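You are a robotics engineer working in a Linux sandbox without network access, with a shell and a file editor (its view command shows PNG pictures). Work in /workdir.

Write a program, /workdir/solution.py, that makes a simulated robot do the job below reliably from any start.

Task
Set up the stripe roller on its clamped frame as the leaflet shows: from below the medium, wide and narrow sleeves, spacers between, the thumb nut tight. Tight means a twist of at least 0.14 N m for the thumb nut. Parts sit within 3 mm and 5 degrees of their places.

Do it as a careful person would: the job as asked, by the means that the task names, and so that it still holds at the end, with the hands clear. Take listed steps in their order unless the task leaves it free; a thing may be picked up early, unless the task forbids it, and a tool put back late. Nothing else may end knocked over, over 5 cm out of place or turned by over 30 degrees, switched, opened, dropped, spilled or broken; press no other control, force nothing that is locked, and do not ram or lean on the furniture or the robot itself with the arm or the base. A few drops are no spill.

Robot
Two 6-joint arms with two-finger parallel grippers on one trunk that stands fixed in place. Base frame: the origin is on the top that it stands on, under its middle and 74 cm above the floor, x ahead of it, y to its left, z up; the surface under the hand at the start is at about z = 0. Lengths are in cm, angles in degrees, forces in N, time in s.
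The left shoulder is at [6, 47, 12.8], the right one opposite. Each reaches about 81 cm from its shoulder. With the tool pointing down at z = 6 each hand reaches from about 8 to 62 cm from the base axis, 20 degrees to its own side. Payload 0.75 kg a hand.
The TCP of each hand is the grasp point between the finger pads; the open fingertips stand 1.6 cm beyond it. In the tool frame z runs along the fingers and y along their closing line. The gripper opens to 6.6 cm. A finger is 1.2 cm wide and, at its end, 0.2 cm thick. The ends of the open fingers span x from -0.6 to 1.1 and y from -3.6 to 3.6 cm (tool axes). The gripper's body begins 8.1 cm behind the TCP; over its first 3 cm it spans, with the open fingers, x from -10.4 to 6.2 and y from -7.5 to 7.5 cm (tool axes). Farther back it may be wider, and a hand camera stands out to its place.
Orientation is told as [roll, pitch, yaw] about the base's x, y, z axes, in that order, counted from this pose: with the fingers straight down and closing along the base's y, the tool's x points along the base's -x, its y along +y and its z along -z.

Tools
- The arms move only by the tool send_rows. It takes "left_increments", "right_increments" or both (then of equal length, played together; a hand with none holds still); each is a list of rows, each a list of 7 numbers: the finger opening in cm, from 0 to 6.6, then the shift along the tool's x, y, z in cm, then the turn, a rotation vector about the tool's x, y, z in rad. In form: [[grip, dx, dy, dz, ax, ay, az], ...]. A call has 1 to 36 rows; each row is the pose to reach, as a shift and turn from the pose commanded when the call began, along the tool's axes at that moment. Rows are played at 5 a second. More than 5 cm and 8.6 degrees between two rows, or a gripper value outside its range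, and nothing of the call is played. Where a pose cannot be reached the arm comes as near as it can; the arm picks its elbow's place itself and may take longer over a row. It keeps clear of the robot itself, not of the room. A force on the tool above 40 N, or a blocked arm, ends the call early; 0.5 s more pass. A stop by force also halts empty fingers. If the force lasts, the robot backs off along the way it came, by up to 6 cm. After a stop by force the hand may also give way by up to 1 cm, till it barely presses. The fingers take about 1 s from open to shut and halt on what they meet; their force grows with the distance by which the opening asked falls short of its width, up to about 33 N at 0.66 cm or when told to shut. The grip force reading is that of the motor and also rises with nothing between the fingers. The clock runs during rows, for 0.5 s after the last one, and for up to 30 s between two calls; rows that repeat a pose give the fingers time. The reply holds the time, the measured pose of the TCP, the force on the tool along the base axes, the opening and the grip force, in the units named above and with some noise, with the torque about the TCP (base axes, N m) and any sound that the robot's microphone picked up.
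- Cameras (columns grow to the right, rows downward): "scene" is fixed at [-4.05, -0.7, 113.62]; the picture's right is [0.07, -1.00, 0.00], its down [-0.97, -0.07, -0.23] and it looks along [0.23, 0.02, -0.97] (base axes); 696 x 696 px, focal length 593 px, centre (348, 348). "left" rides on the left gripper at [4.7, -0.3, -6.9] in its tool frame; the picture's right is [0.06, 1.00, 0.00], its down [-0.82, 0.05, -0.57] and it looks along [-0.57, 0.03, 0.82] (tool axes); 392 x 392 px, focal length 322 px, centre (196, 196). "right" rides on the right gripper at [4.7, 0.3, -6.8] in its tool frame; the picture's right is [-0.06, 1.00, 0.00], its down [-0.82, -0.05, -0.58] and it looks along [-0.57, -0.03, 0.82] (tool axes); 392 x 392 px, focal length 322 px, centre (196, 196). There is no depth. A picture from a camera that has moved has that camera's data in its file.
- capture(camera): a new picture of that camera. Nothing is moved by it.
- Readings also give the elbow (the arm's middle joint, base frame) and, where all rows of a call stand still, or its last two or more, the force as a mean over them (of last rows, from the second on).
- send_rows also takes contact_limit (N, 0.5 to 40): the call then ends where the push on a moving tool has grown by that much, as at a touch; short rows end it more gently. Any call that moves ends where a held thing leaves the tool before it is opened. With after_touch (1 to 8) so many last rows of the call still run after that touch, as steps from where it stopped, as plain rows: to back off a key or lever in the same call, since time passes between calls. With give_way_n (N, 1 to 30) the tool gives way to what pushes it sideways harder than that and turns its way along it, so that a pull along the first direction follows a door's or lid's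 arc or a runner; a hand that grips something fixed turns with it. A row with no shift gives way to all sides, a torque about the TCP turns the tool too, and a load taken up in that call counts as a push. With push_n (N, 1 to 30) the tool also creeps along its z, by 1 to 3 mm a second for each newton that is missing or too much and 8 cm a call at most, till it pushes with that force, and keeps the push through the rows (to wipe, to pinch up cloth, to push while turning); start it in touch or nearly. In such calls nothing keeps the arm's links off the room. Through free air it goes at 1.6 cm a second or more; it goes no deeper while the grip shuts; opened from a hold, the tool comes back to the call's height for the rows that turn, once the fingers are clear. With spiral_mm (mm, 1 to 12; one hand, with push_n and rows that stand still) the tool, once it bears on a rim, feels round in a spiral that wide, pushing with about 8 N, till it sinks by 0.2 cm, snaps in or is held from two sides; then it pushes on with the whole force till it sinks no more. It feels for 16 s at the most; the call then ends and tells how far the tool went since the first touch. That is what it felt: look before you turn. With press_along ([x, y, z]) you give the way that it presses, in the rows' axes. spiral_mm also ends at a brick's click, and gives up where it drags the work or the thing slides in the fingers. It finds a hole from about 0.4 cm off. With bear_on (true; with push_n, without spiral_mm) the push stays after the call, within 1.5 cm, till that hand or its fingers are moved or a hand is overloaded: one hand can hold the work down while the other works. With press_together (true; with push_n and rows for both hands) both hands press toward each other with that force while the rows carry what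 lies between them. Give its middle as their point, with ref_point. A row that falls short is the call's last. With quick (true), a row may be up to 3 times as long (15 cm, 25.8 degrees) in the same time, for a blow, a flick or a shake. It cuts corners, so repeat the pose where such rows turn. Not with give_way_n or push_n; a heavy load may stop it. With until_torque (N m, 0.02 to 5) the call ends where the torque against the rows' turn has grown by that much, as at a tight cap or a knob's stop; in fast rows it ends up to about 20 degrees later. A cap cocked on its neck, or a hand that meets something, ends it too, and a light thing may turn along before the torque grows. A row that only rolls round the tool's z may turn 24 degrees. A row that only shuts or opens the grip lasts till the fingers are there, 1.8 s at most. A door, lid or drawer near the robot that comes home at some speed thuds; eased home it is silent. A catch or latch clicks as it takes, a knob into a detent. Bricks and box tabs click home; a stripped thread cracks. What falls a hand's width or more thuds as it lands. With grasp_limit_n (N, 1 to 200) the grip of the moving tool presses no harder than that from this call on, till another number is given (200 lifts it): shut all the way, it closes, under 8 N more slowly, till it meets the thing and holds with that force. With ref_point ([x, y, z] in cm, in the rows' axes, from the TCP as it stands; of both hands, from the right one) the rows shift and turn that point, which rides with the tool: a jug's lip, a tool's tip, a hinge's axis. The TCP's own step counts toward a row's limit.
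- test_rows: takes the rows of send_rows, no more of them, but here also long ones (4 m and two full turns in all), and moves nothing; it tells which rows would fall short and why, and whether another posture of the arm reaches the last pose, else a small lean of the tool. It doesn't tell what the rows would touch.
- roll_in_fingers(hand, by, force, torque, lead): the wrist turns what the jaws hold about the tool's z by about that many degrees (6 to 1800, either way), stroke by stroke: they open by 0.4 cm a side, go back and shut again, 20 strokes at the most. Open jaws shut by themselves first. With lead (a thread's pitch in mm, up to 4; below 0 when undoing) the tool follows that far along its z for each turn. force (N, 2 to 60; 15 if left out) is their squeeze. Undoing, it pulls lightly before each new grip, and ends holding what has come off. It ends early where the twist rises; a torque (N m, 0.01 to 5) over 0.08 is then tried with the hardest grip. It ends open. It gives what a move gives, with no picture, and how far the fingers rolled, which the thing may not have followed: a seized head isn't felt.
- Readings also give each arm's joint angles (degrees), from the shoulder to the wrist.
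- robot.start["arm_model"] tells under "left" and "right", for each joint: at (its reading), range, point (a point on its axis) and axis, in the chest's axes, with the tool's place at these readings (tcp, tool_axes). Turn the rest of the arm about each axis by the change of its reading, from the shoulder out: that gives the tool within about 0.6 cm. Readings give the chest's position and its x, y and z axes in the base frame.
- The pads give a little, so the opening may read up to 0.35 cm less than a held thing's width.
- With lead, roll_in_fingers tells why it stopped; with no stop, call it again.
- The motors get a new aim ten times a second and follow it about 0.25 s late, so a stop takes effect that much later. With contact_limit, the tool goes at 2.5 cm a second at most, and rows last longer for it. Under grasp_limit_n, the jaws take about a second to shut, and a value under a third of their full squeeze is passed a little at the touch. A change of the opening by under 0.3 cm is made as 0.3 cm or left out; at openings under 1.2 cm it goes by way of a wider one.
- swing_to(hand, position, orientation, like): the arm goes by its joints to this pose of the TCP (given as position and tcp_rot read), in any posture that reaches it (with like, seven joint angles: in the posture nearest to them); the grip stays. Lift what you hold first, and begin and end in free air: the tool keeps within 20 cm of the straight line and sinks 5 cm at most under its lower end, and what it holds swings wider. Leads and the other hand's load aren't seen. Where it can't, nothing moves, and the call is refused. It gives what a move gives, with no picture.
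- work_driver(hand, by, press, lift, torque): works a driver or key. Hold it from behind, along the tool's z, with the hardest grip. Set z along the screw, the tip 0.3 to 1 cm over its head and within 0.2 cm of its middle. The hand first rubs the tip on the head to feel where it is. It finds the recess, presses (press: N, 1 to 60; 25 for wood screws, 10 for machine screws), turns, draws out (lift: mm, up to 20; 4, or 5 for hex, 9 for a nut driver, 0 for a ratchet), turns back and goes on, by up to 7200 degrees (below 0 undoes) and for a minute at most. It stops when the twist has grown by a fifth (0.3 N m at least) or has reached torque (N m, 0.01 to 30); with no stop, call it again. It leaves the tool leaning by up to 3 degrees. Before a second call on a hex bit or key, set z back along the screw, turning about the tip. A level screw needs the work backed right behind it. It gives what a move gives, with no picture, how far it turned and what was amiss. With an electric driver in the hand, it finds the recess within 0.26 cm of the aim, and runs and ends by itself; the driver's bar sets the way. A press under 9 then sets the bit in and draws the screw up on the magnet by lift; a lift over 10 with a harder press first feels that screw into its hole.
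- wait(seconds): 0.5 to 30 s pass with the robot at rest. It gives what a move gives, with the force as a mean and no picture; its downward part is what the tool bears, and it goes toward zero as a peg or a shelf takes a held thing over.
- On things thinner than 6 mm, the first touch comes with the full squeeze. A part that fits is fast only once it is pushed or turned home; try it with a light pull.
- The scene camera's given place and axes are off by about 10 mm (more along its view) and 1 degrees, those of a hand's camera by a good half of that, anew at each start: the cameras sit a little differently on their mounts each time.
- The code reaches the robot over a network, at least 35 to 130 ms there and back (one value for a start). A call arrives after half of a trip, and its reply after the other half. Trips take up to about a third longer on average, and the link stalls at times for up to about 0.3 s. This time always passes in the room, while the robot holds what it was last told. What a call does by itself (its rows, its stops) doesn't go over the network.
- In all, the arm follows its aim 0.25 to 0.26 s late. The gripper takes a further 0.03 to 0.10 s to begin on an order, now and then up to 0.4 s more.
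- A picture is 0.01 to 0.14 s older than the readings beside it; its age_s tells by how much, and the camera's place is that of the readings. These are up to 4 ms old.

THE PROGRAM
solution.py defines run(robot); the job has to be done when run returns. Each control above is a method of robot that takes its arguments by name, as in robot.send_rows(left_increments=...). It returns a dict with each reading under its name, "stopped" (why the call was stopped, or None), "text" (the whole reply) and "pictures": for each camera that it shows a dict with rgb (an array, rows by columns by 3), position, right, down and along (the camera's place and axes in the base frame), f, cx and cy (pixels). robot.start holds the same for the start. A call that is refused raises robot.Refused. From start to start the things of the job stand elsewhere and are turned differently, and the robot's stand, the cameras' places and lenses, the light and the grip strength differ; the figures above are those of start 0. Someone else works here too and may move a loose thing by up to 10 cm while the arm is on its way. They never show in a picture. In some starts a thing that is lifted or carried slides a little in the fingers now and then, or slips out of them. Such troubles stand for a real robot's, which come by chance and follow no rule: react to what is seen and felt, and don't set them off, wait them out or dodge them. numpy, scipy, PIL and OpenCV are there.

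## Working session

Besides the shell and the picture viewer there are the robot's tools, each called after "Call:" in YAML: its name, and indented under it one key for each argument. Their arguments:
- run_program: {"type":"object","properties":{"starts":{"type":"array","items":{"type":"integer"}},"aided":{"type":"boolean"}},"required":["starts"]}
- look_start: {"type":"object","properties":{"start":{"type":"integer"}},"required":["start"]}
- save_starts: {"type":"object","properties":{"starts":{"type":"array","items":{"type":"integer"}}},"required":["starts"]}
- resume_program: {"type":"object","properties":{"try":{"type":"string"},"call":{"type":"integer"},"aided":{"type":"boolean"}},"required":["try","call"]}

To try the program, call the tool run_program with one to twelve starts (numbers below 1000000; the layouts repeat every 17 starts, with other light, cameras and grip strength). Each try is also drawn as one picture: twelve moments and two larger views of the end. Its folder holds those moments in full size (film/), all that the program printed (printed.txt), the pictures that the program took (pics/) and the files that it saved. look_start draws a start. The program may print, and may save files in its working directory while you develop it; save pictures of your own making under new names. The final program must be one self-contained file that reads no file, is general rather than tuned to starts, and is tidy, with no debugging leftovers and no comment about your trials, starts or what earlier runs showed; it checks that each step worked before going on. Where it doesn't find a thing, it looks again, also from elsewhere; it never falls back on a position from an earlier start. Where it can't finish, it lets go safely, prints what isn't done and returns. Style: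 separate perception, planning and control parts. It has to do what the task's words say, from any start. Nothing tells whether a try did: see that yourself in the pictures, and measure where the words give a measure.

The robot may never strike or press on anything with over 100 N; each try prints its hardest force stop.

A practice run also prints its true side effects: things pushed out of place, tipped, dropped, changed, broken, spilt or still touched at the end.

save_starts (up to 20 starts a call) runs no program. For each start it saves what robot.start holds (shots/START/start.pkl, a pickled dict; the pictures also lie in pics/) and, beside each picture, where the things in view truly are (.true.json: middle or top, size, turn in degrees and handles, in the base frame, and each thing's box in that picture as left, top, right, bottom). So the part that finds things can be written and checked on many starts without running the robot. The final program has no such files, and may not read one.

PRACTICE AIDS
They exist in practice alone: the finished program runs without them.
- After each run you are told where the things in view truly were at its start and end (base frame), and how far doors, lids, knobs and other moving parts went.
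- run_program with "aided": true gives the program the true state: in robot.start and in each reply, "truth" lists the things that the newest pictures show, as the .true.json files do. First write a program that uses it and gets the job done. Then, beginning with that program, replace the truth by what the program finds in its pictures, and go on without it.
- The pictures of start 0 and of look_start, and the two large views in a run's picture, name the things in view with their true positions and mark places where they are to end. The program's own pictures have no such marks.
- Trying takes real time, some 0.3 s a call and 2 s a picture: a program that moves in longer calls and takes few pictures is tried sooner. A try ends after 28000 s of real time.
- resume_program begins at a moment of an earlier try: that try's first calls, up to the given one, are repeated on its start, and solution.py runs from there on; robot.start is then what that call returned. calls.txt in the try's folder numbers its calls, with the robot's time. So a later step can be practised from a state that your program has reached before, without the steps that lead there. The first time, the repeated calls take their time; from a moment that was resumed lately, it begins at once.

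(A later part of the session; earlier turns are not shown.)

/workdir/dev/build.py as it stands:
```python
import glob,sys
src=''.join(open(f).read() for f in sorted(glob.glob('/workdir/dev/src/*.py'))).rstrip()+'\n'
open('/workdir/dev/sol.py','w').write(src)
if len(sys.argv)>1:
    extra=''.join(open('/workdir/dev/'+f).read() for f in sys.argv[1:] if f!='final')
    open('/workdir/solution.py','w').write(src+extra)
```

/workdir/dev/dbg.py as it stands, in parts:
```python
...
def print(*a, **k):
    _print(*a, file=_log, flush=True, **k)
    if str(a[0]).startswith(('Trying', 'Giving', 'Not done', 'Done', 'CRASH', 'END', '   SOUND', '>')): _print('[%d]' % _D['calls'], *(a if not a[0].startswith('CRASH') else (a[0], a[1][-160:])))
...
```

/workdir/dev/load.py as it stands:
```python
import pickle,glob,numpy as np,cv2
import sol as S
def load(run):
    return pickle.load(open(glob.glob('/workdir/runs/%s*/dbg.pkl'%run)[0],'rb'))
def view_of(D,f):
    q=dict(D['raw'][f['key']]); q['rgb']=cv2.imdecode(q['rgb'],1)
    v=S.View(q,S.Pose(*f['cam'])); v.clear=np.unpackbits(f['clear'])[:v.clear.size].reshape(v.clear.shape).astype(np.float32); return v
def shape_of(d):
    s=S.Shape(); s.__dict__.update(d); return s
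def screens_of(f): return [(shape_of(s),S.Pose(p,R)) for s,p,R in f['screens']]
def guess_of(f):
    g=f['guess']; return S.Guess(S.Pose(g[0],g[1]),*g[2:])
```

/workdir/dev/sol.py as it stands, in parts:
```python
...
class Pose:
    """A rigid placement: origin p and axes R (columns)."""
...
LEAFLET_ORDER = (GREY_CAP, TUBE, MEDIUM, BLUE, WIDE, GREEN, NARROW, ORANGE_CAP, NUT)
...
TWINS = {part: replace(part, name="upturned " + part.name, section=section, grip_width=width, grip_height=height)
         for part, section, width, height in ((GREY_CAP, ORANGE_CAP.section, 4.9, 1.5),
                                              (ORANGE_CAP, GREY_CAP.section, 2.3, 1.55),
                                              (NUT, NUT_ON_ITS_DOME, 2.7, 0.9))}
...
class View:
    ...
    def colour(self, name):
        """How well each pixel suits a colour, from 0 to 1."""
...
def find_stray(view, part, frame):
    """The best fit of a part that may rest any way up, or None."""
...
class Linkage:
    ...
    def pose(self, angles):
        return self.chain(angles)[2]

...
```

```bash
cd /workdir/dev; cat t16.py; echo -----; cat t19.py; echo ----; ./lg 038_start6 80 100; ./lg 038_start4 165 180; df -h /workdir | tail -1; ls ../runs | tail -30
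```

```text
from load import *
from sol import *
import sys,os
np.set_printoptions(precision=2,suppress=True,linewidth=200)
def waist(part): return part.section[part.section[:,0]>part.radius-0.05,1].mean()
for run in sorted(glob.glob('/workdir/runs/03[45]_*')):
    D=pickle.load(open(run+'/dbg.pkl','rb')); out=[]
    L=[]
    for f in D['fits']:
        if f['who']=='sight_part' and f['fit'] and np.max(f['guess'][2])>1:
            sec,col=f['shape']['bodies'][0]
            if col in('grey','orange'): L.append((f,[p for p in LEAFLET_ORDER if p.colour==col][0],Pose(*f['fit'][:2])))
    for f in D['strays'] or []:
        if f['who']=='find_stray' and 'cap' in f['part']:
            p=[p for p in LEAFLET_ORDER if p.name==f['part']][0]; r=find_stray(view_of(D,f),p,Pose(*f['frame']))
            if r and r.support>0.6: L.append((f,p,r.pose))
    for f,p,pose in L:
        v=view_of(D,f); w=waist(p)*UP
        a,b=[fit_shape(v,part_shape(p),Guess(q,0.25,2*DEG,pivot=w),budget=4000) for q in (pose,pose@Pose(2*w,about_y(np.pi)))]
        if a and b: print(os.path.basename(run),f['key'],f['who'][:6],p.name[:6],'ax %.2f'%pose.axis[2],'s %.2f %.2f len %.0f %.0f ev %.0f %.0f'%(a.support,b.support,a.length,b.length,a.length*(a.support-.5),b.length*(b.support-.5)),'%.2f'%((b.length*(b.support-.5)-a.length*(a.support-.5))/min(a.length,b.length)))
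-----
from load import *
from sol import *
import sys,os
np.set_printoptions(precision=2,suppress=True,linewidth=200)
def hole(view,part,pose):
    eye=pose.local(view.pose.p); level=part.height*(eye[2]>0)*UP; facing=abs(unit(eye-level)[2])
    around=np.array([heading(a) for a in np.arange(12)*np.pi/6])
    steps=np.arange(-.4,.41,.1); centres=np.array([level+[x,y,0] for x,y in product(steps,steps)])
    val=lambda r: lookup(view.channels[...,0].copy(),view.project(pose.place(centres[:,None]+r*around)))
    inner=val(0.12).mean(1); outer=np.sort(val(0.62),1)[:,2]
    return facing,(outer-inner).max(),np.median(outer),(1-inner/outer).max()
rows=[]
for run in sorted(glob.glob('/workdir/runs/03[0-6]_*')):
    if not os.path.exists(run+'/dbg.pkl'): continue
    D=pickle.load(open(run+'/dbg.pkl','rb'))
    for f in D['fits']:
        if f['who']=='sight_part' and f['fit'] and np.max(f['guess'][2])>1 and f['shape']['bodies'][0][1]=='black':
            print(os.path.basename(run),f['key'],'s%.2f'%f['fit'][2],np.array(hole(view_of(D,f),NUT,Pose(*f['fit'][:2]))))
D=load('036_start2')
for key in ('046_left','049_left','051_left','053_left','055_left'):
    q=dict(D['raw'][key]); q['rgb']=cv2.imdecode(q['rgb'],1); v=View(q)
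    f=find_stray(v,NUT,Pose([30,-5,0])); print(key,f.support,f.pose.p,f.pose.axis,np.array(hole(v,NUT,f.pose)))
----
 mv[80] r n1 settle err [ 0.1 -0.1 -0.16] [-0.3 0.4 0. ] lead [-0.53 -0.36 -0.46] F [-0.3 0.2 1.6] w 4.89
 st[80] r calls 2 miss [ 0.1 -0.1 -0.16] askew 0.5 bend 125
 fit 081_right sight_part s0.83 c1.00 v1.00 d [ 0. -0.15 0.04] tilt [-20.56 -53.48] 0.1s
 mv[82] r n4 settle err [-0.39 0.09 0.03] [ 0.5 0.2 -0. ] lead [ 0.09 0.2 -0.04] F [-1.7 -6.6 8. ] w 4.86
 mv[83] r n1 settle err [-0.35 0.09 0.03] [ 0.3 -0. -0. ] lead [ 0.19 -0.37 0.24] F [-1. 1.8 -0.1] w 4.89
 mv[84] r n1 settle err [-0.22 -0.01 0.02] [ 0.2 -0. 0.4] lead [ 0.4 -0.35 0.22] F [-2.6 1.4 -0.2] w 4.91
 mv[85] r n1 settle err [-0.05 -0.08 0.03] [0.3 0.3 0.2] lead [ 0.48 -0.42 0.09] F [-3. 1.8 2. ] w 4.91
 st[85] r calls 4 miss [-0.05 -0.08 0.03] askew 1.5 bend 124
 fit 086_right sight_part s0.84 c1.00 v1.00 d [ 0.02 -0.09 -0.02] tilt [-20.54 -53.48] 0.1s
 grip[87] right 0.0 -> 2.62 33.5
 mv[88] r n4 lift err [ 0.06 -0.17 -0.22] [-0.5 0.1 -0.1] lead [-0.16 0.31 0.87] F [ 0.3 -0.5 -2.4] w 2.62
 fit 089_right sight_load s0.91 c1.00 v0.63 d [-0.1 -0.08 0.03] tilt [-21.24 -53.2 ] 0.1s
== put_down call 89 sim 198 real 200
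== clear_hand call 89 sim 198 real 204
 mv[90] r n4 lift err [-0.15 -0.02 0.26] [0.1 0.4 0.2] lead [-0.04 0.28 0.62] F [ 0.3 -0.2 -0.7] w 2.62
== put_down call 90 sim 203 real 206
 mv[91] r n4 lift err [ 0.1 -0.01 -0.07] [ 0.1 -0.2 -0.3] lead [-0.12 0.24 0.72] F [-0.1 0. -2.2] w 2.62
== put_down call 91 sim 208 real 213
 grip[92] right 4.6 -> 4.62 0.0
 mv[93] r n4 _ err [ 0.38 -0.24 -0.25] [-0.1 -0.1 -0.3] lead [-0.32 -0.17 0.23] F [ 0.2 2.8 -0.6] w 4.62
>FAIL thumb nut there is no free way for the arm
== clear_hand call 93 sim 215 real 220
 grip[94] left 6.6 -> 6.59 0.1
== clear_hand call 94 sim 216 real 220
 grip[95] right 6.12 -> 6.13 0.0
 mv[96] r n4 _ err [ 0.03 -0.19 -0.23] [-0.6 -0.3 0.3] lead [-0.44 0.16 0.67] F [ 0.4 -0.1 -1.9] w 6.13
 mv[98] r n48 travel err [-0.11 -0.08 -0.32] [0.5 0.6 0.1] lead [ 0.41 -0.15 0.58] F [-0.9 -0.1 -0.1] w 6.13
== survey call 99 sim 230 real 225
 room [35.33 -1.6 -0. ] {'medium': [16.7, 18.2], 'orange': [25.5, 8.1], 'blue': [26.5, -6.1], 'green': [20.1, -35.8], 'core': [41.8, -14.4], 'grey': [17.0, 29.1], 'wide':
PLAN orange end cap plan_tipping ('left', -47, -133, -44, array([18., 4., 0.]), 1.2217304763960306)
== pick call 99 sim 230 real 228
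 mv[100] l n29 travel err [-0.09 -0.54 0.76] [-1.3 -2.3 -0.1] lead [-0.4 -0.06 0.03] F [-0.1 4.6 -0.7] w 6.59
 mv[165] r n1 lower err [ 0.18 -0.11 0.05] [-0.1 0. -0.3] lead [-0.18 -0.1 0. ] F [-0.1 0.3 1.1] w 2.64
 mv[166] r n1 lower err [ 0.13 -0.1 -0.01] [-0.1 0. -0.3] lead [-0.69 0. -0.03] F [0.5 0.5 0.6] w 2.64
 mv[167] r n1 lower err [ 0.12 -0.15 0. ] [-0.1 0. -0.2] lead [-0.67 0.05 -0.05] F [0.9 0.5 0.5] w 2.64
 mv[168] r n1 lower err [ 0.02 0.09 -0.01] [ 0.3 -0.1 -0.1] lead [-0.48 0.45 0.55] F [ 0.2 -2.4 -0.6] w 2.64
 mv[169] r n1 lower err [0.01 0.03 0.07] [ 0.2 -0. -0. ] lead [-0.56 -0.12 -0.11] F [0.5 0.4 4.2] w 2.64
 mv[170] r n1 lower err [-0. 0.01 0.34] [ 0.1 -0. -0. ] lead [-0.55 -0.1 -0.38] F [ 0.6 -2.1 8.5] w 2.64
 grip[171] right 3.9000000000000004 -> 3.95 0.1
 mv[172] r n6 let_go err [-0.04 0. -0.32] [ 0.1 -0.1 0. ] lead [-0.42 0.52 1.97] F [ 1.5 -0.5 -0.5] w 3.95
 mv[174] r n35 travel err [ 0.19 0.1 -0.15] [-0. 0.5 0.3] lead [0.38 0.16 0.47] F [-1.9 0.4 -1.4] w 3.95
>END thumb nut [([13.3, 4.1, 0.8], 0)]
== survey call 176 sim 312 real 228
 room [25.87 -2.04 -0. ] {'medium': [10.5, 14.1], 'wide': [21.7, 12.2], 'narrow': [21.9, 32.5], 'orange': [6.2, -11.1], 'blue': [16.2, -5.8], 'green': [19.0, -16.7], 'cor
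PLAN orange end cap plan_tipping ('right', -47, 40, 88, array([ 42., -28., 0.]), 1.2217304763960306)
== pick call 176 sim 312 real 232
== clear_hand call 176 sim 312 real 236
 grip[177] right 5.45 -> 5.45 0.0
>FAIL orange end cap there is no free way for the arm
== clear_hand call 177 sim 322 real 239
 grip[178] left 6.6 -> 6.59 0.1
== clear_hand call 178 sim 323 real 239
 grip[179] right 6.6 -> 6.59 0.1
== survey call 180 sim 325 real 241
 room [25.87 -2.04 -0. ] {'medium': [10.5, 14.1], 'wide': [21.7, 12.2], 'narrow': [21.9, 32.5], 'orange': [6.2, -11.1], 'blue': [16.2, -5.8], 'green': [19.0, -16.7], 'cor
PLAN grey end cap plan_tipping ('right', -47, -35, 74, array([ 42., -12., 0.]), 1.2217304763960306)
== pick call 180 sim 325 real 243
/dev/vda        252G  7.9G   74G  10% /
029_start22
029_start23
029_start24
029_start25
029_start26
029_start27
029_start28
034_start37
034_start91
035_start22
035_start29
035_start30
035_start31
035_start32
035_start33
035_start34
035_start35
035_start36
035_start38
035_start46
035_start57
036_start1
036_start2
037_start1
037_start2
037_start3
038_start1
038_start4
038_start5
038_start6
```

```bash
cd /workdir/dev; python3 build.py; grep -h WAYUP ../runs/03[678]*/log.txt | grep -v nut | sed 's/  */ /g' | cut -c1-170; ./lg 038_start1 119 160 | grep -v "^ mv\|^ st" | cut -c1-200
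```

```text
 WAYUP[60] orange end cap axis z 1.00 s 0.82 0.61 gain -0.20 margin 0.05 [([19.2, -8.8, 1.1], 0)]
 WAYUP[89] orange end cap axis z 1.00 s 0.89 0.90 gain 0.15 margin 0.00 [([11.3, -15.7, 1.1], 180)]
 WAYUP[104] grey end cap axis z 1.00 s 0.66 0.46 gain -0.21 margin 0.05 [([12.7, 7.0, 1.1], 0)]
 WAYUP[134] grey end cap axis z -0.79 s 0.75 0.49 gain -0.27 margin 0.00 [([26.7, 12.6, 1.4], 141)]
 WAYUP[137] upturned grey end cap axis z 0.78 s 0.76 0.52 gain -0.23 margin 0.05 [([26.7, 12.6, 1.4], 141)]
 WAYUP[292] orange end cap axis z 1.00 s 0.85 0.63 gain -0.21 margin 0.05 False [([19.2, -8.8, 1.1], 0)]
 WAYUP[316] orange end cap axis z 1.00 s 0.89 0.60 gain -0.27 margin 0.05 False [([10.6, -32.0, 1.1], 0)]
 WAYUP[341] grey end cap axis z 1.00 s 0.67 0.50 gain -0.18 margin 0.05 False [([12.7, 7.0, 1.1], 0)]
 WAYUP[367] grey end cap axis z -1.00 s 0.69 0.48 gain -0.22 margin 0.00 False [([19.1, 8.2, 1.1], 180)]
 WAYUP[369] grey end cap axis z -1.00 s 0.79 0.54 gain -0.22 margin 0.00 False [([19.1, 8.2, 1.1], 180)]
 WAYUP[372] upturned grey end cap axis z 1.00 s 0.65 0.44 gain -0.24 margin 0.05 False [([19.1, 8.2, 1.1], 180)]
 WAYUP[415] grey end cap axis z -0.99 s 0.69 0.49 gain -0.21 margin 0.00 False [([18.3, 7.5, 1.1], 180)]
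 WAYUP[417] grey end cap axis z -0.81 s 0.42 0.31 gain -0.18 margin 0.00 False [([18.3, 7.5, 1.1], 180)]
 WAYUP[420] upturned grey end cap axis z 1.00 s 0.54 0.40 gain -0.16 margin 0.05 False [([18.3, 7.5, 1.1], 180)]
 WAYUP[432] upturned grey end cap axis z 1.00 s 0.69 0.48 gain -0.21 margin 0.00 False [([18.3, 7.5, 1.1], 180)]
 WAYUP[434] upturned grey end cap axis z 1.00 s 0.73 0.52 gain -0.20 margin 0.00 False [([18.3, 7.5, 1.1], 180)]
 WAYUP[437] upturned grey end cap axis z 1.00 s 0.63 0.47 gain -0.17 margin 0.05 False [([18.3, 7.5, 1.1], 180)]
 WAYUP[460] upturned grey end cap axis z 1.00 s 0.66 0.46 gain -0.21 margin 0.00 False [([14.6, 6.6, 1.1], 180)]
 WAYUP[462] upturned grey end cap axis z 1.00 s 0.67 0.48 gain -0.20 margin 0.00 False [([14.6, 6.6, 1.1], 180)]
 WAYUP[465] upturned grey end cap axis z 1.00 s 0.67 0.48 gain -0.19 margin 0.05 False [([14.6, 6.6, 1.1], 180)]
 WAYUP[486] upturned grey end cap axis z 1.00 s 0.66 0.48 gain -0.19 margin 0.00 False [([14.3, 6.7, 1.1], 180)]
 WAYUP[488] upturned grey end cap axis z 1.00 s 0.78 0.55 gain -0.21 margin 0.00 False [([14.3, 6.7, 1.1], 180)]
 WAYUP[491] upturned grey end cap axis z 1.00 s 0.69 0.48 gain -0.21 margin 0.05 False [([14.3, 6.7, 1.1], 180)]
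 WAYUP[512] upturned grey end cap axis z 1.00 s 0.64 0.46 gain -0.19 margin 0.00 False [([14.8, 6.5, 1.1], 180)]
 WAYUP[514] upturned grey end cap axis z 0.99 s 0.68 0.48 gain -0.21 margin 0.00 False [([14.8, 6.5, 1.1], 180)]
 WAYUP[517] upturned grey end cap axis z 1.00 s 0.68 0.49 gain -0.19 margin 0.05 False [([14.8, 6.5, 1.1], 180)]
 WAYUP[539] upturned grey end cap axis z 1.00 s 0.65 0.45 gain -0.23 margin 0.00 False [([14.3, 6.9, 1.1], 180)]
 WAYUP[541] upturned grey end cap axis z 1.00 s 0.75 0.52 gain -0.22 margin 0.00 False [([14.3, 6.9, 1.1], 180)]
 WAYUP[544] upturned grey end cap axis z 1.00 s 0.65 0.46 gain -0.20 margin 0.05 False [([14.3, 6.9, 1.1], 180)]
 WAYUP[565] upturned grey end cap axis z 0.51 s 0.68 0.49 gain -0.19 margin 0.00 False [([14.6, 6.3, 1.1], 180)]
 WAYUP[567] upturned grey end cap axis z 1.00 s 0.70 0.48 gain -0.23 margin 0.00 False [([14.6, 6.3, 1.1], 180)]
 WAYUP[570] upturned grey end cap axis z 1.00 s 0.72 0.53 gain -0.18 margin 0.05 False [([14.6, 6.3, 1.1], 180)]
 WAYUP[589] upturned grey end cap axis z 0.48 s 0.67 0.49 gain -0.19 margin 0.00 False [([15.0, 6.2, 1.1], 180)]
 WAYUP[591] upturned grey end cap axis z 1.00 s 0.66 0.46 gain -0.21 margin 0.00 False [([15.0, 6.2, 1.1], 180)]
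 WAYUP[594] upturned grey end cap axis z 1.00 s 0.66 0.48 gain -0.18 margin 0.05 False [([15.0, 6.2, 1.1], 180)]
 WAYUP[613] upturned grey end cap axis z 1.00 s 0.67 0.49 gain -0.18 margin 0.00 False [([14.0, 7.1, 1.1], 180)]
 WAYUP[615] upturned grey end cap axis z 1.00 s 0.68 0.48 gain -0.20 margin 0.00 False [([14.0, 7.1, 1.1], 180)]
 WAYUP[618] upturned grey end cap axis z 1.00 s 0.69 0.50 gain -0.19 margin 0.05 False [([14.0, 7.1, 1.1], 180)]
 WAYUP[639] upturned grey end cap axis z 1.00 s 0.70 0.49 gain -0.21 margin 0.00 False [([14.4, 6.7, 1.1], 180)]
 WAYUP[641] upturned grey end cap axis z 1.00 s 0.81 0.57 gain -0.21 margin 0.00 False [([14.4, 6.7, 1.1], 180)]
 WAYUP[644] upturned grey end cap axis z 1.00 s 0.67 0.47 gain -0.20 margin 0.05 False [([14.4, 6.7, 1.1], 180)]
 WAYUP[665] upturned grey end cap axis z 1.00 s 0.65 0.47 gain -0.19 margin 0.00 False [([14.6, 6.6, 1.1], 180)]
 WAYUP[667] upturned grey end cap axis z 1.00 s 0.77 0.53 gain -0.23 margin 0.00 False [([14.6, 6.6, 1.1], 180)]
 WAYUP[670] upturned grey end cap axis z 1.00 s 0.68 0.51 gain -0.17 margin 0.05 False [([14.6, 6.6, 1.1], 180)]
 WAYUP[689] upturned grey end cap axis z 0.98 s 0.68 0.47 gain -0.22 margin 0.00 False [([14.6, 6.8, 1.1], 180)]
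 WAYUP[691] upturned grey end cap axis z 1.00 s 0.65 0.45 gain -0.22 margin 0.00 False [([14.6, 6.8, 1.1], 180)]
 WAYUP[694] upturned grey end cap axis z 1.00 s 0.66 0.46 gain -0.21 margin 0.05 False [([14.6, 6.8, 1.1], 180)]
 WAYUP[715] upturned grey end cap axis z 0.99 s 0.71 0.50 gain -0.20 margin 0.00 False [([14.4, 7.0, 1.1], 180)]
 WAYUP[717] upturned grey end cap axis z 1.00 s 0.61 0.42 gain -0.22 margin 0.00 False [([14.4, 7.0, 1.1], 180)]
 WAYUP[720] upturned grey end cap axis z 1.00 s 0.66 0.48 gain -0.18 margin 0.05 False [([14.4, 7.0, 1.1], 180)]
 WAYUP[739] upturned grey end cap axis z 1.00 s 0.70 0.51 gain -0.19 margin 0.00 False [([13.9, 7.2, 1.1], 180)]
 WAYUP[741] upturned grey end cap axis z 1.00 s 0.70 0.49 gain -0.22 margin 0.00 False [([13.9, 7.2, 1.1], 180)]
 WAYUP[744] upturned grey end cap axis z 1.00 s 0.64 0.45 gain -0.20 margin 0.05 False [([13.9, 7.2, 1.1], 180)]
 WAYUP[764] upturned grey end cap axis z 1.00 s 0.67 0.49 gain -0.19 margin 0.00 False [([14.6, 6.4, 1.1], 180)]
 WAYUP[766] upturned grey end cap axis z 1.00 s 0.82 0.57 gain -0.22 margin 0.00 False [([14.6, 6.4, 1.1], 180)]
 WAYUP[769] upturned grey end cap axis z 1.00 s 0.67 0.49 gain -0.18 margin 0.05 False [([14.6, 6.4, 1.1], 180)]
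 WAYUP[792] upturned grey end cap axis z 1.00 s 0.64 0.44 gain -0.21 margin 0.00 False [([14.7, 7.3, 1.1], 180)]
 WAYUP[794] upturned grey end cap axis z 1.00 s 0.77 0.53 gain -0.22 margin 0.00 False [([14.7, 7.3, 1.1], 180)]
 WAYUP[797] upturned grey end cap axis z 1.00 s 0.66 0.48 gain -0.18 margin 0.05 False [([14.7, 7.3, 1.1], 180)]
 WAYUP[109] orange end cap axis z 1.00 s 0.87 0.62 gain -0.24 margin 0.05 False [([47.3, -13.5, 1.1], 0)]
 WAYUP[129] orange end cap axis z 1.00 s 0.93 0.65 gain -0.24 margin 0.05 False [([8.5, -27.9, 1.1], 0)]
 WAYUP[155] grey end cap axis z 1.00 s 0.78 0.65 gain -0.15 margin 0.05 False [([31.6, 30.6, 1.1], 0)]
 WAYUP[178] grey end cap axis z 1.00 s 0.52 0.75 gain 0.22 margin 0.05 True [([14.6, 26.9, 1.1], 180)]
 WAYUP[185] upturned grey end cap axis z 1.00 s 0.84 0.61 gain -0.22 margin 0.05 False [([14.6, 26.9, 1.1], 180)]
 WAYUP[205] upturned grey end cap axis z 1.00 s 0.69 0.45 gain -0.25 margin 0.00 False [([9.3, -28.2, 1.1], 180)]
 WAYUP[207] upturned grey end cap axis z 1.00 s 0.62 0.43 gain -0.21 margin 0.00 False [([9.3, -28.2, 1.1], 180)]
 WAYUP[211] upturned grey end cap axis z 1.00 s 0.71 0.52 gain -0.19 margin 0.05 False [([9.3, -28.2, 1.1], 180)]
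 WAYUP[230] upturned grey end cap axis z 1.00 s 0.76 0.58 gain -0.16 margin 0.00 False [([12.9, 32.0, 1.1], 180)]
 WAYUP[232] upturned grey end cap axis z 1.00 s 0.78 0.53 gain -0.25 margin 0.00 False [([12.9, 32.0, 1.1], 180)]
 WAYUP[235] upturned grey end cap axis z 1.00 s 0.83 0.55 gain -0.26 margin 0.05 False [([12.9, 32.0, 1.1], 180)]
 WAYUP[256] upturned grey end cap axis z 1.00 s 0.69 0.68 gain 0.05 margin 0.00 True [([11.0, -13.0, 1.1], 0)]
 WAYUP[258] upturned grey end cap axis z 1.00 s 0.73 0.77 gain 0.15 margin 0.00 True [([11.0, -13.0, 1.1], 0)]
 WAYUP[261] grey end cap axis z 1.00 s 0.62 0.60 gain -0.09 margin 0.05 False [([11.0, -13.0, 1.1], 0)]
 WAYUP[109] orange end cap axis z 1.00 s 0.86 0.60 gain -0.25 margin 0.05 False [([13.1, 2.0, 1.1], 0)]
 WAYUP[131] orange end cap axis z 1.00 s 0.91 0.62 gain -0.24 margin 0.05 False [([8.8, 23.7, 1.1], 0)]
 WAYUP[166] grey end cap axis z 1.00 s 0.69 0.49 gain -0.22 margin 0.05 False [([27.5, 7.0, 1.1], 0)]
 WAYUP[193] grey end cap axis z -0.99 s 0.64 0.44 gain -0.22 margin 0.00 False [([9.2, 19.2, 1.1], 180)]
 WAYUP[195] grey end cap axis z -0.63 s 0.58 0.43 gain -0.18 margin 0.00 False [([9.2, 19.2, 1.1], 180)]
 WAYUP[197] grey end cap axis z -0.99 s 0.67 0.46 gain -0.22 margin 0.00 False [([9.2, 19.2, 1.1], 180)]
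 WAYUP[199] grey end cap axis z -1.00 s 0.63 0.44 gain -0.22 margin 0.00 False [([9.2, 19.2, 1.1], 180)]
 WAYUP[203] upturned grey end cap axis z 1.00 s 0.55 0.37 gain -0.22 margin 0.05 False [([9.2, 19.2, 1.1], 180)]
 WAYUP[234] grey end cap axis z 1.00 s 0.49 0.71 gain 0.22 margin 0.05 True [([29.3, 12.6, 1.1], 180)]
 WAYUP[240] upturned grey end cap axis z 0.99 s 0.68 0.47 gain -0.21 margin 0.00 False [([29.3, 12.6, 1.1], 180)]
 WAYUP[242] upturned grey end cap axis z 1.00 s 0.56 0.39 gain -0.22 margin 0.00 False [([29.3, 12.6, 1.1], 180)]
 WAYUP[246] upturned grey end cap axis z 1.00 s 0.71 0.50 gain -0.21 margin 0.05 False [([29.3, 12.6, 1.1], 180)]
 WAYUP[269] upturned grey end cap axis z 1.00 s 0.53 0.36 gain -0.21 margin 0.00 False [([12.5, -31.0, 1.1], 180)]
 WAYUP[271] upturned grey end cap axis z 1.00 s 0.66 0.45 gain -0.22 margin 0.00 False [([12.5, -31.0, 1.1], 180)]
 WAYUP[274] upturned grey end cap axis z 1.00 s 0.56 0.42 gain -0.15 margin 0.05 False [([12.5, -31.0, 1.1], 180)]
 WAYUP[296] upturned grey end cap axis z 1.00 s 0.50 0.33 gain -0.22 margin 0.00 False [([12.4, -31.2, 1.1], 180)]
 WAYUP[298] upturned grey end cap axis z 1.00 s 0.62 0.43 gain -0.21 margin 0.00 False [([12.4, -31.2, 1.1], 180)]
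 WAYUP[300] upturned grey end cap axis z 1.00 s 0.69 0.49 gain -0.20 margin 0.00 False [([12.4, -31.2, 1.1], 180)]
 WAYUP[302] upturned grey end cap axis z 1.00 s 0.49 0.35 gain -0.19 margin 0.00 False [([12.4, -31.2, 1.1], 180)]
 WAYUP[305] upturned grey end cap axis z 1.00 s 0.55 0.39 gain -0.16 margin 0.05 False [([12.4, -31.2, 1.1], 180)]
 WAYUP[328] upturned grey end cap axis z 1.00 s 0.57 0.38 gain -0.23 margin 0.00 False [([12.8, -30.9, 1.1], 180)]
 WAYUP[330] upturned grey end cap axis z 1.00 s 0.59 0.40 gain -0.23 margin 0.00 False [([12.8, -30.9, 1.1], 180)]
 WAYUP[332] upturned grey end cap axis z 1.00 s 0.64 0.45 gain -0.21 margin 0.00 False [([12.8, -30.9, 1.1], 180)]
 WAYUP[334] upturned grey end cap axis z 0.93 s 0.78 0.55 gain -0.22 margin 0.00 False [([12.8, -30.9, 1.1], 180)]
 WAYUP[343] upturned grey end cap axis z 1.00 s 0.54 0.37 gain -0.21 margin 0.00 False [([12.8, -30.9, 1.1], 180)]
 WAYUP[345] upturned grey end cap axis z 1.00 s 0.53 0.36 gain -0.21 margin 0.00 False [([12.8, -30.9, 1.1], 180)]
 WAYUP[347] upturned grey end cap axis z 1.00 s 0.68 0.48 gain -0.20 margin 0.00 False [([12.8, -30.9, 1.1], 180)]
 WAYUP[350] upturned grey end cap axis z 1.00 s 0.57 0.43 gain -0.15 margin 0.05 False [([12.8, -30.9, 1.1], 180)]
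 WAYUP[372] upturned grey end cap axis z 1.00 s 0.55 0.37 gain -0.22 margin 0.00 False [([13.1, -29.8, 1.1], 180)]
 WAYUP[374] upturned grey end cap axis z 1.00 s 0.62 0.44 gain -0.21 margin 0.00 False [([13.1, -29.8, 1.1], 180)]
 WAYUP[376] upturned grey end cap axis z 1.00 s 0.61 0.44 gain -0.20 margin 0.00 False [([13.1, -29.8, 1.1], 180)]
 WAYUP[378] upturned grey end cap axis z 0.94 s 0.80 0.55 gain -0.23 margin 0.00 False [([13.1, -29.8, 1.1], 180)]
 WAYUP[381] upturned grey end cap axis z 1.00 s 0.86 0.59 gain -0.24 margin 0.05 False [([13.1, -29.8, 1.1], 180)]
 WAYUP[404] upturned grey end cap axis z -1.00 s 0.64 0.59 gain -0.11 margin 0.00 False [([28.2, 10.1, 1.1], 0)]
 WAYUP[406] upturned grey end cap axis z 1.00 s 0.63 0.65 gain 0.07 margin 0.00 True [([28.2, 10.1, 1.1], 0)]
 WAYUP[409] grey end cap axis z 1.00 s 0.63 0.57 gain -0.11 margin 0.05 False [([28.2, 10.1, 1.1], 0)]
 WAYUP[30] orange end cap axis z 1.00 s 0.90 0.63 gain -0.22 margin 0.05 False [([19.2, -8.8, 1.1], 0)]
 WAYUP[57] orange end cap axis z 1.00 s 0.89 0.86 gain 0.11 margin 0.05 True [([25.1, 9.4, 1.1], 180)]
 WAYUP[63] upturned orange end cap axis z 1.00 s 0.83 0.83 gain -0.14 margin 0.05 False [([25.1, 9.4, 1.1], 180)]
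 WAYUP[88] upturned orange end cap axis z -1.00 s 0.83 0.60 gain -0.20 margin 0.00 False [([15.0, -6.1, 1.1], 0)]
 WAYUP[90] upturned orange end cap axis z -1.00 s 0.85 0.59 gain -0.23 margin 0.00 False [([15.0, -6.1, 1.1], 0)]
 WAYUP[93] orange end cap axis z 1.00 s 0.89 0.65 gain -0.18 margin 0.05 False [([15.0, -6.1, 1.1], 0)]
 WAYUP[121] grey end cap axis z 1.00 s 0.58 0.69 gain 0.08 margin 0.05 True [([12.7, 7.0, 1.1], 0)]
 WAYUP[182] grey end cap axis z 1.00 s 0.72 0.67 gain -0.12 margin 0.05 False [([36.5, -15.6, 1.1], 0)]
 WAYUP[207] grey end cap axis z 1.00 s 0.39 0.55 gain 0.20 margin 0.05 True [([42.9, -12.4, 2.5], 90)]
 WAYUP[213] upturned grey end cap axis z -0.01 s 0.67 0.53 gain -0.15 margin 0.00 False [([42.9, -12.4, 2.5], 90)]
 WAYUP[215] upturned grey end cap axis z -0.02 s 0.73 0.55 gain -0.20 margin 0.00 False [([42.9, -12.4, 2.5], 90)]
 WAYUP[218] grey end cap axis z 0.00 s 0.73 0.60 gain -0.19 margin 0.05 False [([42.9, -12.4, 2.5], 90)]
 WAYUP[175] orange end cap axis z 1.00 s 0.90 0.61 gain -0.23 margin 0.05 False [([11.9, -0.1, 1.1], 0)]
 WAYUP[204] orange end cap axis z 1.00 s 0.87 0.88 gain 0.16 margin 0.05 True [([18.3, 2.7, 1.1], 180)]
 WAYUP[211] upturned orange end cap axis z 1.00 s 0.87 0.86 gain -0.15 margin 0.05 False [([18.3, 2.7, 1.1], 180)]
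 WAYUP[235] upturned orange end cap axis z -0.99 s 0.80 0.54 gain -0.24 margin 0.00 False [([19.2, -0.5, 1.2], 6)]
 WAYUP[237] upturned orange end cap axis z -1.00 s 0.80 0.57 gain -0.20 margin 0.00 False [([19.2, -0.5, 1.2], 6)]
 WAYUP[240] orange end cap axis z 1.00 s 0.90 0.64 gain -0.21 margin 0.05 False [([19.2, -0.5, 1.2], 6)]
 WAYUP[267] grey end cap axis z 1.00 s 0.74 0.68 gain -0.15 margin 0.05 False [([16.9, 8.2, 1.1], 0)]
 WAYUP[299] grey end cap axis z -1.00 s 0.76 0.54 gain -0.20 margin 0.00 False [([16.8, 8.9, 1.1], 180)]
 WAYUP[301] grey end cap axis z -1.00 s 0.84 0.59 gain -0.22 margin 0.00 False [([16.8, 8.9, 1.1], 180)]
 WAYUP[304] upturned grey end cap axis z 1.00 s 0.84 0.57 gain -0.25 margin 0.05 False [([16.8, 8.9, 1.1], 180)]
 WAYUP[335] grey end cap axis z 1.00 s 0.58 0.86 gain 0.25 margin 0.05 True [([18.2, 23.5, 1.1], 180)]
 WAYUP[341] upturned grey end cap axis z 1.00 s 0.65 0.44 gain -0.23 margin 0.05 False [([18.2, 23.5, 1.1], 180)]
 WAYUP[364] upturned grey end cap axis z -1.00 s 0.72 0.64 gain -0.16 margin 0.00 False [([16.4, 9.9, 1.1], 0)]
 WAYUP[366] upturned grey end cap axis z -1.00 s 0.77 0.74 gain -0.14 margin 0.00 False [([16.4, 9.9, 1.1], 0)]
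 WAYUP[369] grey end cap axis z 1.00 s 0.69 0.71 gain -0.05 margin 0.05 False [([16.4, 9.9, 1.1], 0)]
 WAYUP[101] orange end cap axis z 1.00 s 0.89 0.61 gain -0.24 margin 0.05 False [([25.6, 7.6, 1.1], 0)]
 WAYUP[124] orange end cap axis z 1.00 s 0.88 0.81 gain 0.08 margin 0.05 True [([16.3, 5.5, 1.1], 180)]
 WAYUP[130] upturned orange end cap axis z 1.00 s 0.87 0.85 gain -0.16 margin 0.05 False [([16.3, 5.5, 1.1], 180)]
 WAYUP[152] upturned orange end cap axis z 1.00 s 0.83 0.81 gain -0.13 margin 0.00 False [([21.3, 1.2, 1.1], 180)]
 WAYUP[154] upturned orange end cap axis z -1.00 s 0.83 0.82 gain 0.11 margin 0.00 True [([21.3, 1.2, 1.1], 180)]
 WAYUP[157] upturned orange end cap axis z 1.00 s 0.85 0.83 gain -0.15 margin 0.05 False [([21.3, 1.2, 1.1], 180)]
 WAYUP[183] upturned orange end cap axis z -1.00 s 0.87 0.62 gain -0.22 margin 0.00 False [([18.1, 4.3, 1.1], 0)]
 WAYUP[185] upturned orange end cap axis z -1.00 s 0.86 0.60 gain -0.22 margin 0.00 False [([18.1, 4.3, 1.1], 0)]
 WAYUP[188] orange end cap axis z 1.00 s 0.92 0.62 gain -0.25 margin 0.05 False [([18.1, 4.3, 1.1], 0)]
 WAYUP[214] orange end cap axis z 1.00 s 0.87 0.61 gain -0.23 margin 0.00 False [([19.7, 4.1, 1.1], 0)]
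 WAYUP[216] orange end cap axis z 1.00 s 0.88 0.61 gain -0.23 margin 0.00 False [([19.7, 4.1, 1.1], 0)]
 WAYUP[219] orange end cap axis z 1.00 s 0.92 0.63 gain -0.24 margin 0.05 False [([19.7, 4.1, 1.1], 0)]
 WAYUP[246] grey end cap axis z 1.00 s 0.69 0.67 gain -0.09 margin 0.05 False [([16.8, 28.6, 1.1], 0)]
 WAYUP[277] grey end cap axis z -1.00 s 0.60 0.43 gain -0.18 margin 0.00 False [([17.6, -23.4, 1.1], 180)]
 WAYUP[279] grey end cap axis z -1.00 s 0.56 0.39 gain -0.20 margin 0.00 False [([17.6, -23.4, 1.1], 180)]
 WAYUP[281] grey end cap axis z -1.00 s 0.54 0.38 gain -0.20 margin 0.00 False [([17.6, -23.4, 1.1], 180)]
 WAYUP[283] grey end cap axis z -0.61 s 0.65 0.47 gain -0.18 margin 0.00 False [([17.6, -23.4, 1.1], 180)]
 WAYUP[287] upturned grey end cap axis z 0.41 s 0.24 0.19 gain -0.07 margin 0.05 False [([17.6, -23.4, 1.1], 180)]
 fit 121_left sight_part s0.57 c0.93 v1.00 d [-0.16 -0.55 -0.08] tilt [ 2.13 -0.03] 0.4s
 WAYUP[121] grey end cap axis z 1.00 s 0.58 0.69 gain 0.08 margin 0.05 True [([12.7, 7.0, 1.1], 0)]
== clear_hand call 121 sim 234 real 158
 grip[122] left 5.96 -> 5.98 0.1
>FAIL grey end cap what was taken for the grey end cap is the upturned grey end cap
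== clear_hand call 123 sim 237 real 159
 grip[124] left 6.6 -> 6.57 0.1
== clear_hand call 125 sim 240 real 160
 grip[126] right 6.6 -> 6.61 0.1
END calls 126 real 160
```

```bash
cd /workdir/dev; sed -i "s#03\[45\]_\*#0[23][3-9]_*#" t16.py; sed -i "s#D=pickle.load(open(run+'/dbg.pkl','rb')); out=\[\]#if not os.path.exists(run+'/dbg.pkl') or run[-20:].count('036')+run[-20:].count('037')+run[-20:].count('038'): continue\n    D=pickle.load(open(run+'/dbg.pkl','rb')); out=[]#" t16.py; sed -i "s#for f in D\['strays'\] or \[\]:#for f in []:#" t16.py; timeout 550 python3 t16.py 2>&1 | awk '{print $NF, $0}' | sort -n -r | head -40
```

```text
0.17 024_start13 078_right sight_ grey e ax 1.00 s 0.04 0.05 len 140 104 ev -65 -47 0.17
0.16 035_start34 348_right sight_ orange ax 1.00 s 0.86 0.88 len 105 144 ev 38 55 0.16
0.16 029_start25 023_left sight_ grey e ax 1.00 s 0.06 0.08 len 149 112 ev -66 -47 0.16
0.15 035_start46 427_right sight_ orange ax 1.00 s 0.84 0.85 len 103 144 ev 35 50 0.15
0.14 029_start25 017_right sight_ grey e ax 1.00 s 0.09 0.09 len 144 107 ev -59 -44 0.14
0.14 024_start13 071_right sight_ grey e ax 1.00 s 0.06 0.06 len 127 99 ev -57 -43 0.14
0.13 024_start13 085_right sight_ grey e ax 1.00 s 0.04 0.07 len 131 107 ev -60 -46 0.13
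0.05 035_start29 038_right sight_ grey e ax -0.10 s 0.15 0.15 len 136 121 ev -47 -42 0.05
-0.01 023_start11 016_right sight_ grey e ax 1.00 s 0.60 0.63 len 154 110 ev 15 14 -0.01
-0.02 035_start38 017_right sight_ grey e ax 1.00 s 0.54 0.54 len 159 115 ev 7 5 -0.02
-0.02 029_start25 037_left sight_ grey e ax 1.00 s 0.57 0.57 len 143 105 ev 9 8 -0.02
-0.03 035_start32 054_right sight_ grey e ax 1.00 s 0.62 0.63 len 156 113 ev 18 15 -0.03
-0.04 035_start32 017_left sight_ grey e ax 1.00 s 0.56 0.54 len 142 104 ev 8 4 -0.04
-0.06 026_start0 017_right sight_ grey e ax 1.00 s 0.58 0.55 len 141 105 ev 12 5 -0.06
-0.06 025_start1 044_left sight_ grey e ax 1.00 s 0.59 0.56 len 154 108 ev 13 6 -0.06
-0.06 024_start7 016_left sight_ grey e ax 1.00 s 0.51 0.46 len 138 105 ev 2 -5 -0.06
-0.07 035_start34 425_left sight_ orange ax 0.97 s 0.48 0.44 len 92 121 ev -1 -8 -0.07
-0.07 029_start28 017_right sight_ grey e ax 1.00 s 0.66 0.65 len 157 112 ev 25 17 -0.07
-0.08 029_start21 017_right sight_ grey e ax 1.00 s 0.62 0.58 len 152 109 ev 18 9 -0.08
-0.08 024_start15 016_left sight_ grey e ax 1.00 s 0.60 0.56 len 152 111 ev 16 7 -0.08
-0.09 035_start34 412_left sight_ orange ax 0.97 s 0.44 0.39 len 91 121 ev -5 -14 -0.09
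-0.09 035_start30 017_left sight_ grey e ax 1.00 s 0.67 0.62 len 139 109 ev 23 13 -0.09
-0.09 034_start37 056_left sight_ grey e ax 1.00 s 0.63 0.58 len 131 99 ev 18 8 -0.09
-0.09 026_start16 029_right sight_ grey e ax 1.00 s 0.69 0.67 len 140 103 ev 26 17 -0.09
-0.09 023_start7 016_left sight_ grey e ax 1.00 s 0.56 0.48 len 134 104 ev 8 -2 -0.09
-0.10 035_start35 018_left sight_ grey e ax 1.00 s 0.62 0.56 len 137 107 ev 17 7 -0.10
-0.10 035_start29 017_left sight_ grey e ax 1.00 s 0.60 0.53 len 144 111 ev 15 4 -0.10
-0.10 029_start23 072_left sight_ grey e ax 1.00 s 0.63 0.58 len 143 104 ev 18 8 -0.10
-0.11 035_start34 017_right sight_ grey e ax 1.00 s 0.64 0.57 len 144 107 ev 20 8 -0.11
-0.11 026_start13 017_left sight_ grey e ax 1.00 s 0.57 0.49 len 143 109 ev 11 -1 -0.11
-0.11 025_start4 116_right sight_ grey e ax 1.00 s 0.65 0.60 len 150 107 ev 22 10 -0.11
-0.11 025_start0 220_right sight_ grey e ax 1.00 s 0.63 0.57 len 142 105 ev 19 7 -0.11
-0.12 026_start8 017_left sight_ grey e ax 1.00 s 0.71 0.64 len 137 106 ev 28 15 -0.12
-0.12 024_start14 016_left sight_ grey e ax 1.00 s 0.65 0.58 len 141 109 ev 22 9 -0.12
-0.12 024_start13 016_left sight_ grey e ax 1.00 s 0.60 0.51 len 144 110 ev 14 1 -0.12
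-0.12 023_start9 016_left sight_ grey e ax 1.00 s 0.66 0.59 len 138 105 ev 23 10 -0.12
-0.13 035_start34 452_left sight_ orange ax 0.97 s 0.51 0.41 len 89 123 ev 1 -11 -0.13
-0.13 035_start34 438_right sight_ orange ax 0.97 s 0.43 0.35 len 100 133 ev -7 -20 -0.13
-0.13 029_start27 017_left sight_ grey e ax 1.00 s 0.67 0.59 len 137 106 ev 24 10 -0.13
-0.13 029_start24 017_left sight_ grey e ax 1.00 s 0.59 0.50 len 137 106 ev 13 -0 -0.13
```

```bash
cd /workdir/dev; ./lg 038_start4 103 122 | grep -v "^ mv\|^ st" | cut -c1-220; cat > t21.py <<'E'
from load import *
from sol import *
import sol,viz
np.set_printoptions(precision=2,suppress=True,linewidth=200)
D=load('038_start4'); ims=[]
for f in D['strays']:
    if f['key'][:3] in('107','118'):
        v=view_of(D,f); part=[p for p in [*LEAFLET_ORDER,*TWINS] if p.name==f['part']][0]
        old=sol.fit_shape; got=[]
        def spy(view,shape,g,*a,**k):
            r=old(view,shape,g,*a,**k); got.append((g,r)); return r
        sol.fit_shape=spy; sol.find_stray(v,part,Pose(*f['frame'])); sol.fit_shape=old
        print(f['key'],part.name,[ (t['centre'],t.get('tilt')) for t in (f['truth']['things'] if isinstance(f['truth'],dict) else f['truth']) if 'nut' in t['name']])
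        for g,r in sorted(got,key=lambda x:-(x[1].score if x[1] else 0))[:4]: print(g.pose.p,g.pose.axis,r and (r.pose.p,r.support,r.colour,r.seen))
        ims.append(np.hstack([v.rgb[...,::-1],np.dstack([v.colour('black')*v.clear*255]*3)]))
cv2.imwrite('s.png',np.vstack(ims))
E
python3 t21.py
```

```text
 WAYUP[105] upturned thumb nut axis [ 0.51 0.86 -0.02] level 0.0 facing 0.32 dark 0.43 False [([41.3, -28.1, 1.4], 90)]
 fit 105_right find_stray s0.90 c1.00 v1.00 (array([ 41.34, -28.76, 1.4 ]), array([ 0.51, 0.86, -0.02])) 2.8s [([41.3, -28.1, 1.4], 90)]
 fit 107_right find_stray None 4.0s [([41.3, -28.1, 1.4], 90)]
>search_table upturned thumb nut (array([ 41.3, -28.8, 1.4]), array([ 0.51, 0.86, -0.02])) truth [([41.3, -28.1, 1.4], 90)]
PLAN thumb nut plan_part None
PLAN thumb nut plan_relay ('right', 42, -122, 58, array([ 42., -28., 0.]), None)
== pick call 108 sim 178 real 162
 fit 110_right sight_part s0.86 c1.00 v1.00 d [0.24 0.03 0.21] tilt [-29. -49.41] 0.2s
 WAYUP[110] thumb nut axis [-0.51 -0.86 -0. ] level 1.3 facing 0.52 dark 2.09 True [([41.3, -28.1, 1.4], 90)]
== clear_hand call 110 sim 209 real 170
 grip[111] right 6.36 -> 6.37 0.1
Trying again: what was taken for the thumb nut is the upturned thumb nut
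== survey call 114 sim 218 real 174
 room [25.87 -2.04 -0. ] {'medium': [10.5, 14.1], 'wide': [21.7, 12.2], 'narrow': [22.0, 32.5], 'orange': [6.2, -11.1], 'blue': [16.2, -5.8], 'green': [19.0, -16.7], 'cor
== search_table call 114 sim 218 real 175
 WAYUP[116] upturned thumb nut axis [-0.51 -0.86 0.02] level 1.6 facing 0.37 dark 1.20 False [([41.3, -28.1, 1.4], 90)]
 fit 116_right find_stray s0.92 c1.00 v1.00 (array([ 42.34, -27.04, 1.33]), array([-0.51, -0.86, 0.02])) 2.0s [([41.3, -28.1, 1.4], 90)]
 fit 118_right find_stray None 1.6s [([41.3, -28.1, 1.4], 90)]
>search_table upturned thumb nut (array([ 42.3, -27. , 1.3]), array([-0.51, -0.86, 0.02])) truth [([41.3, -28.1, 1.4], 90)]
PLAN upturned thumb nut plan_tipping ('right', -120, 59, 58, array([ 42., -28., 0.]), 1.0122909661567112)
== pick call 119 sim 229 real 183
 fit 121_right sight_part s0.81 c1.00 v1.00 d [ 0.28 -0.19 0.24] tilt [-29.3 -49.23] 0.1s
 WAYUP[121] upturned thumb nut axis [-0.51 -0.86 -0.02] level 0.0 facing 0.30 dark -0.09 False [([41.3, -28.1, 1.4], 90)]
107_right upturned thumb nut [([41.3, -28.1, 1.4], 90)]
[ 32.2  -24.2    1.36] [-1.  0.  0.] (array([ 31.33, -23.41,   1.79]), 0.6282954735067581, 0.9432531595230103, np.float64(0.35483870967741943))
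[ 32.14 -24.51   1.36] [-0.92  0.38  0.  ] (array([ 31.33, -23.4 ,   1.7 ]), 0.6349036040371515, 0.9456886053085327, np.float64(0.35483870967741943))
[ 41.9 -28.1   1.6] [ 0.  0. -1.] (array([ 41.69, -28.08,   2.46]), 0.49238481307564774, 0.9793380498886108, np.float64(1.0))
[ 41.9 -28.1   0. ] [0. 0. 1.] (array([ 41.94, -28.02,  -0.04]), 0.47026859557261325, 0.95455402135849, np.float64(1.0))
118_right upturned thumb nut [([41.3, -28.1, 1.4], 90)]
[ 32.14 -24.51   1.36] [-0.92  0.38  0.  ] (array([ 31.26, -23.38,   1.48]), 0.6596821529831834, 0.9477430582046509, np.float64(0.34453781512605036))
[ 32.2  -24.2    1.36] [-1.  0.  0.] (array([ 31.59, -23.28,   1.7 ]), 0.5242324697004521, 0.93537837266922, np.float64(0.44957983193277307))
[ 41.9 -28.1   1.6] [ 0.  0. -1.] (array([ 42.06, -27.92,   1.56]), 0.43228077759007294, 0.9743314981460571, np.float64(1.0))
[ 41.9 -28.1   0. ] [0. 0. 1.] (array([ 41.97, -28.08,  -0.09]), 0.4569436446236547, 0.9533504843711853, np.float64(1.0))[ WARN:0@3.926] global loadsave.cpp:1063 imwrite_ Unsupported depth image for selected encoder is fallbacked to CV_8U.
```

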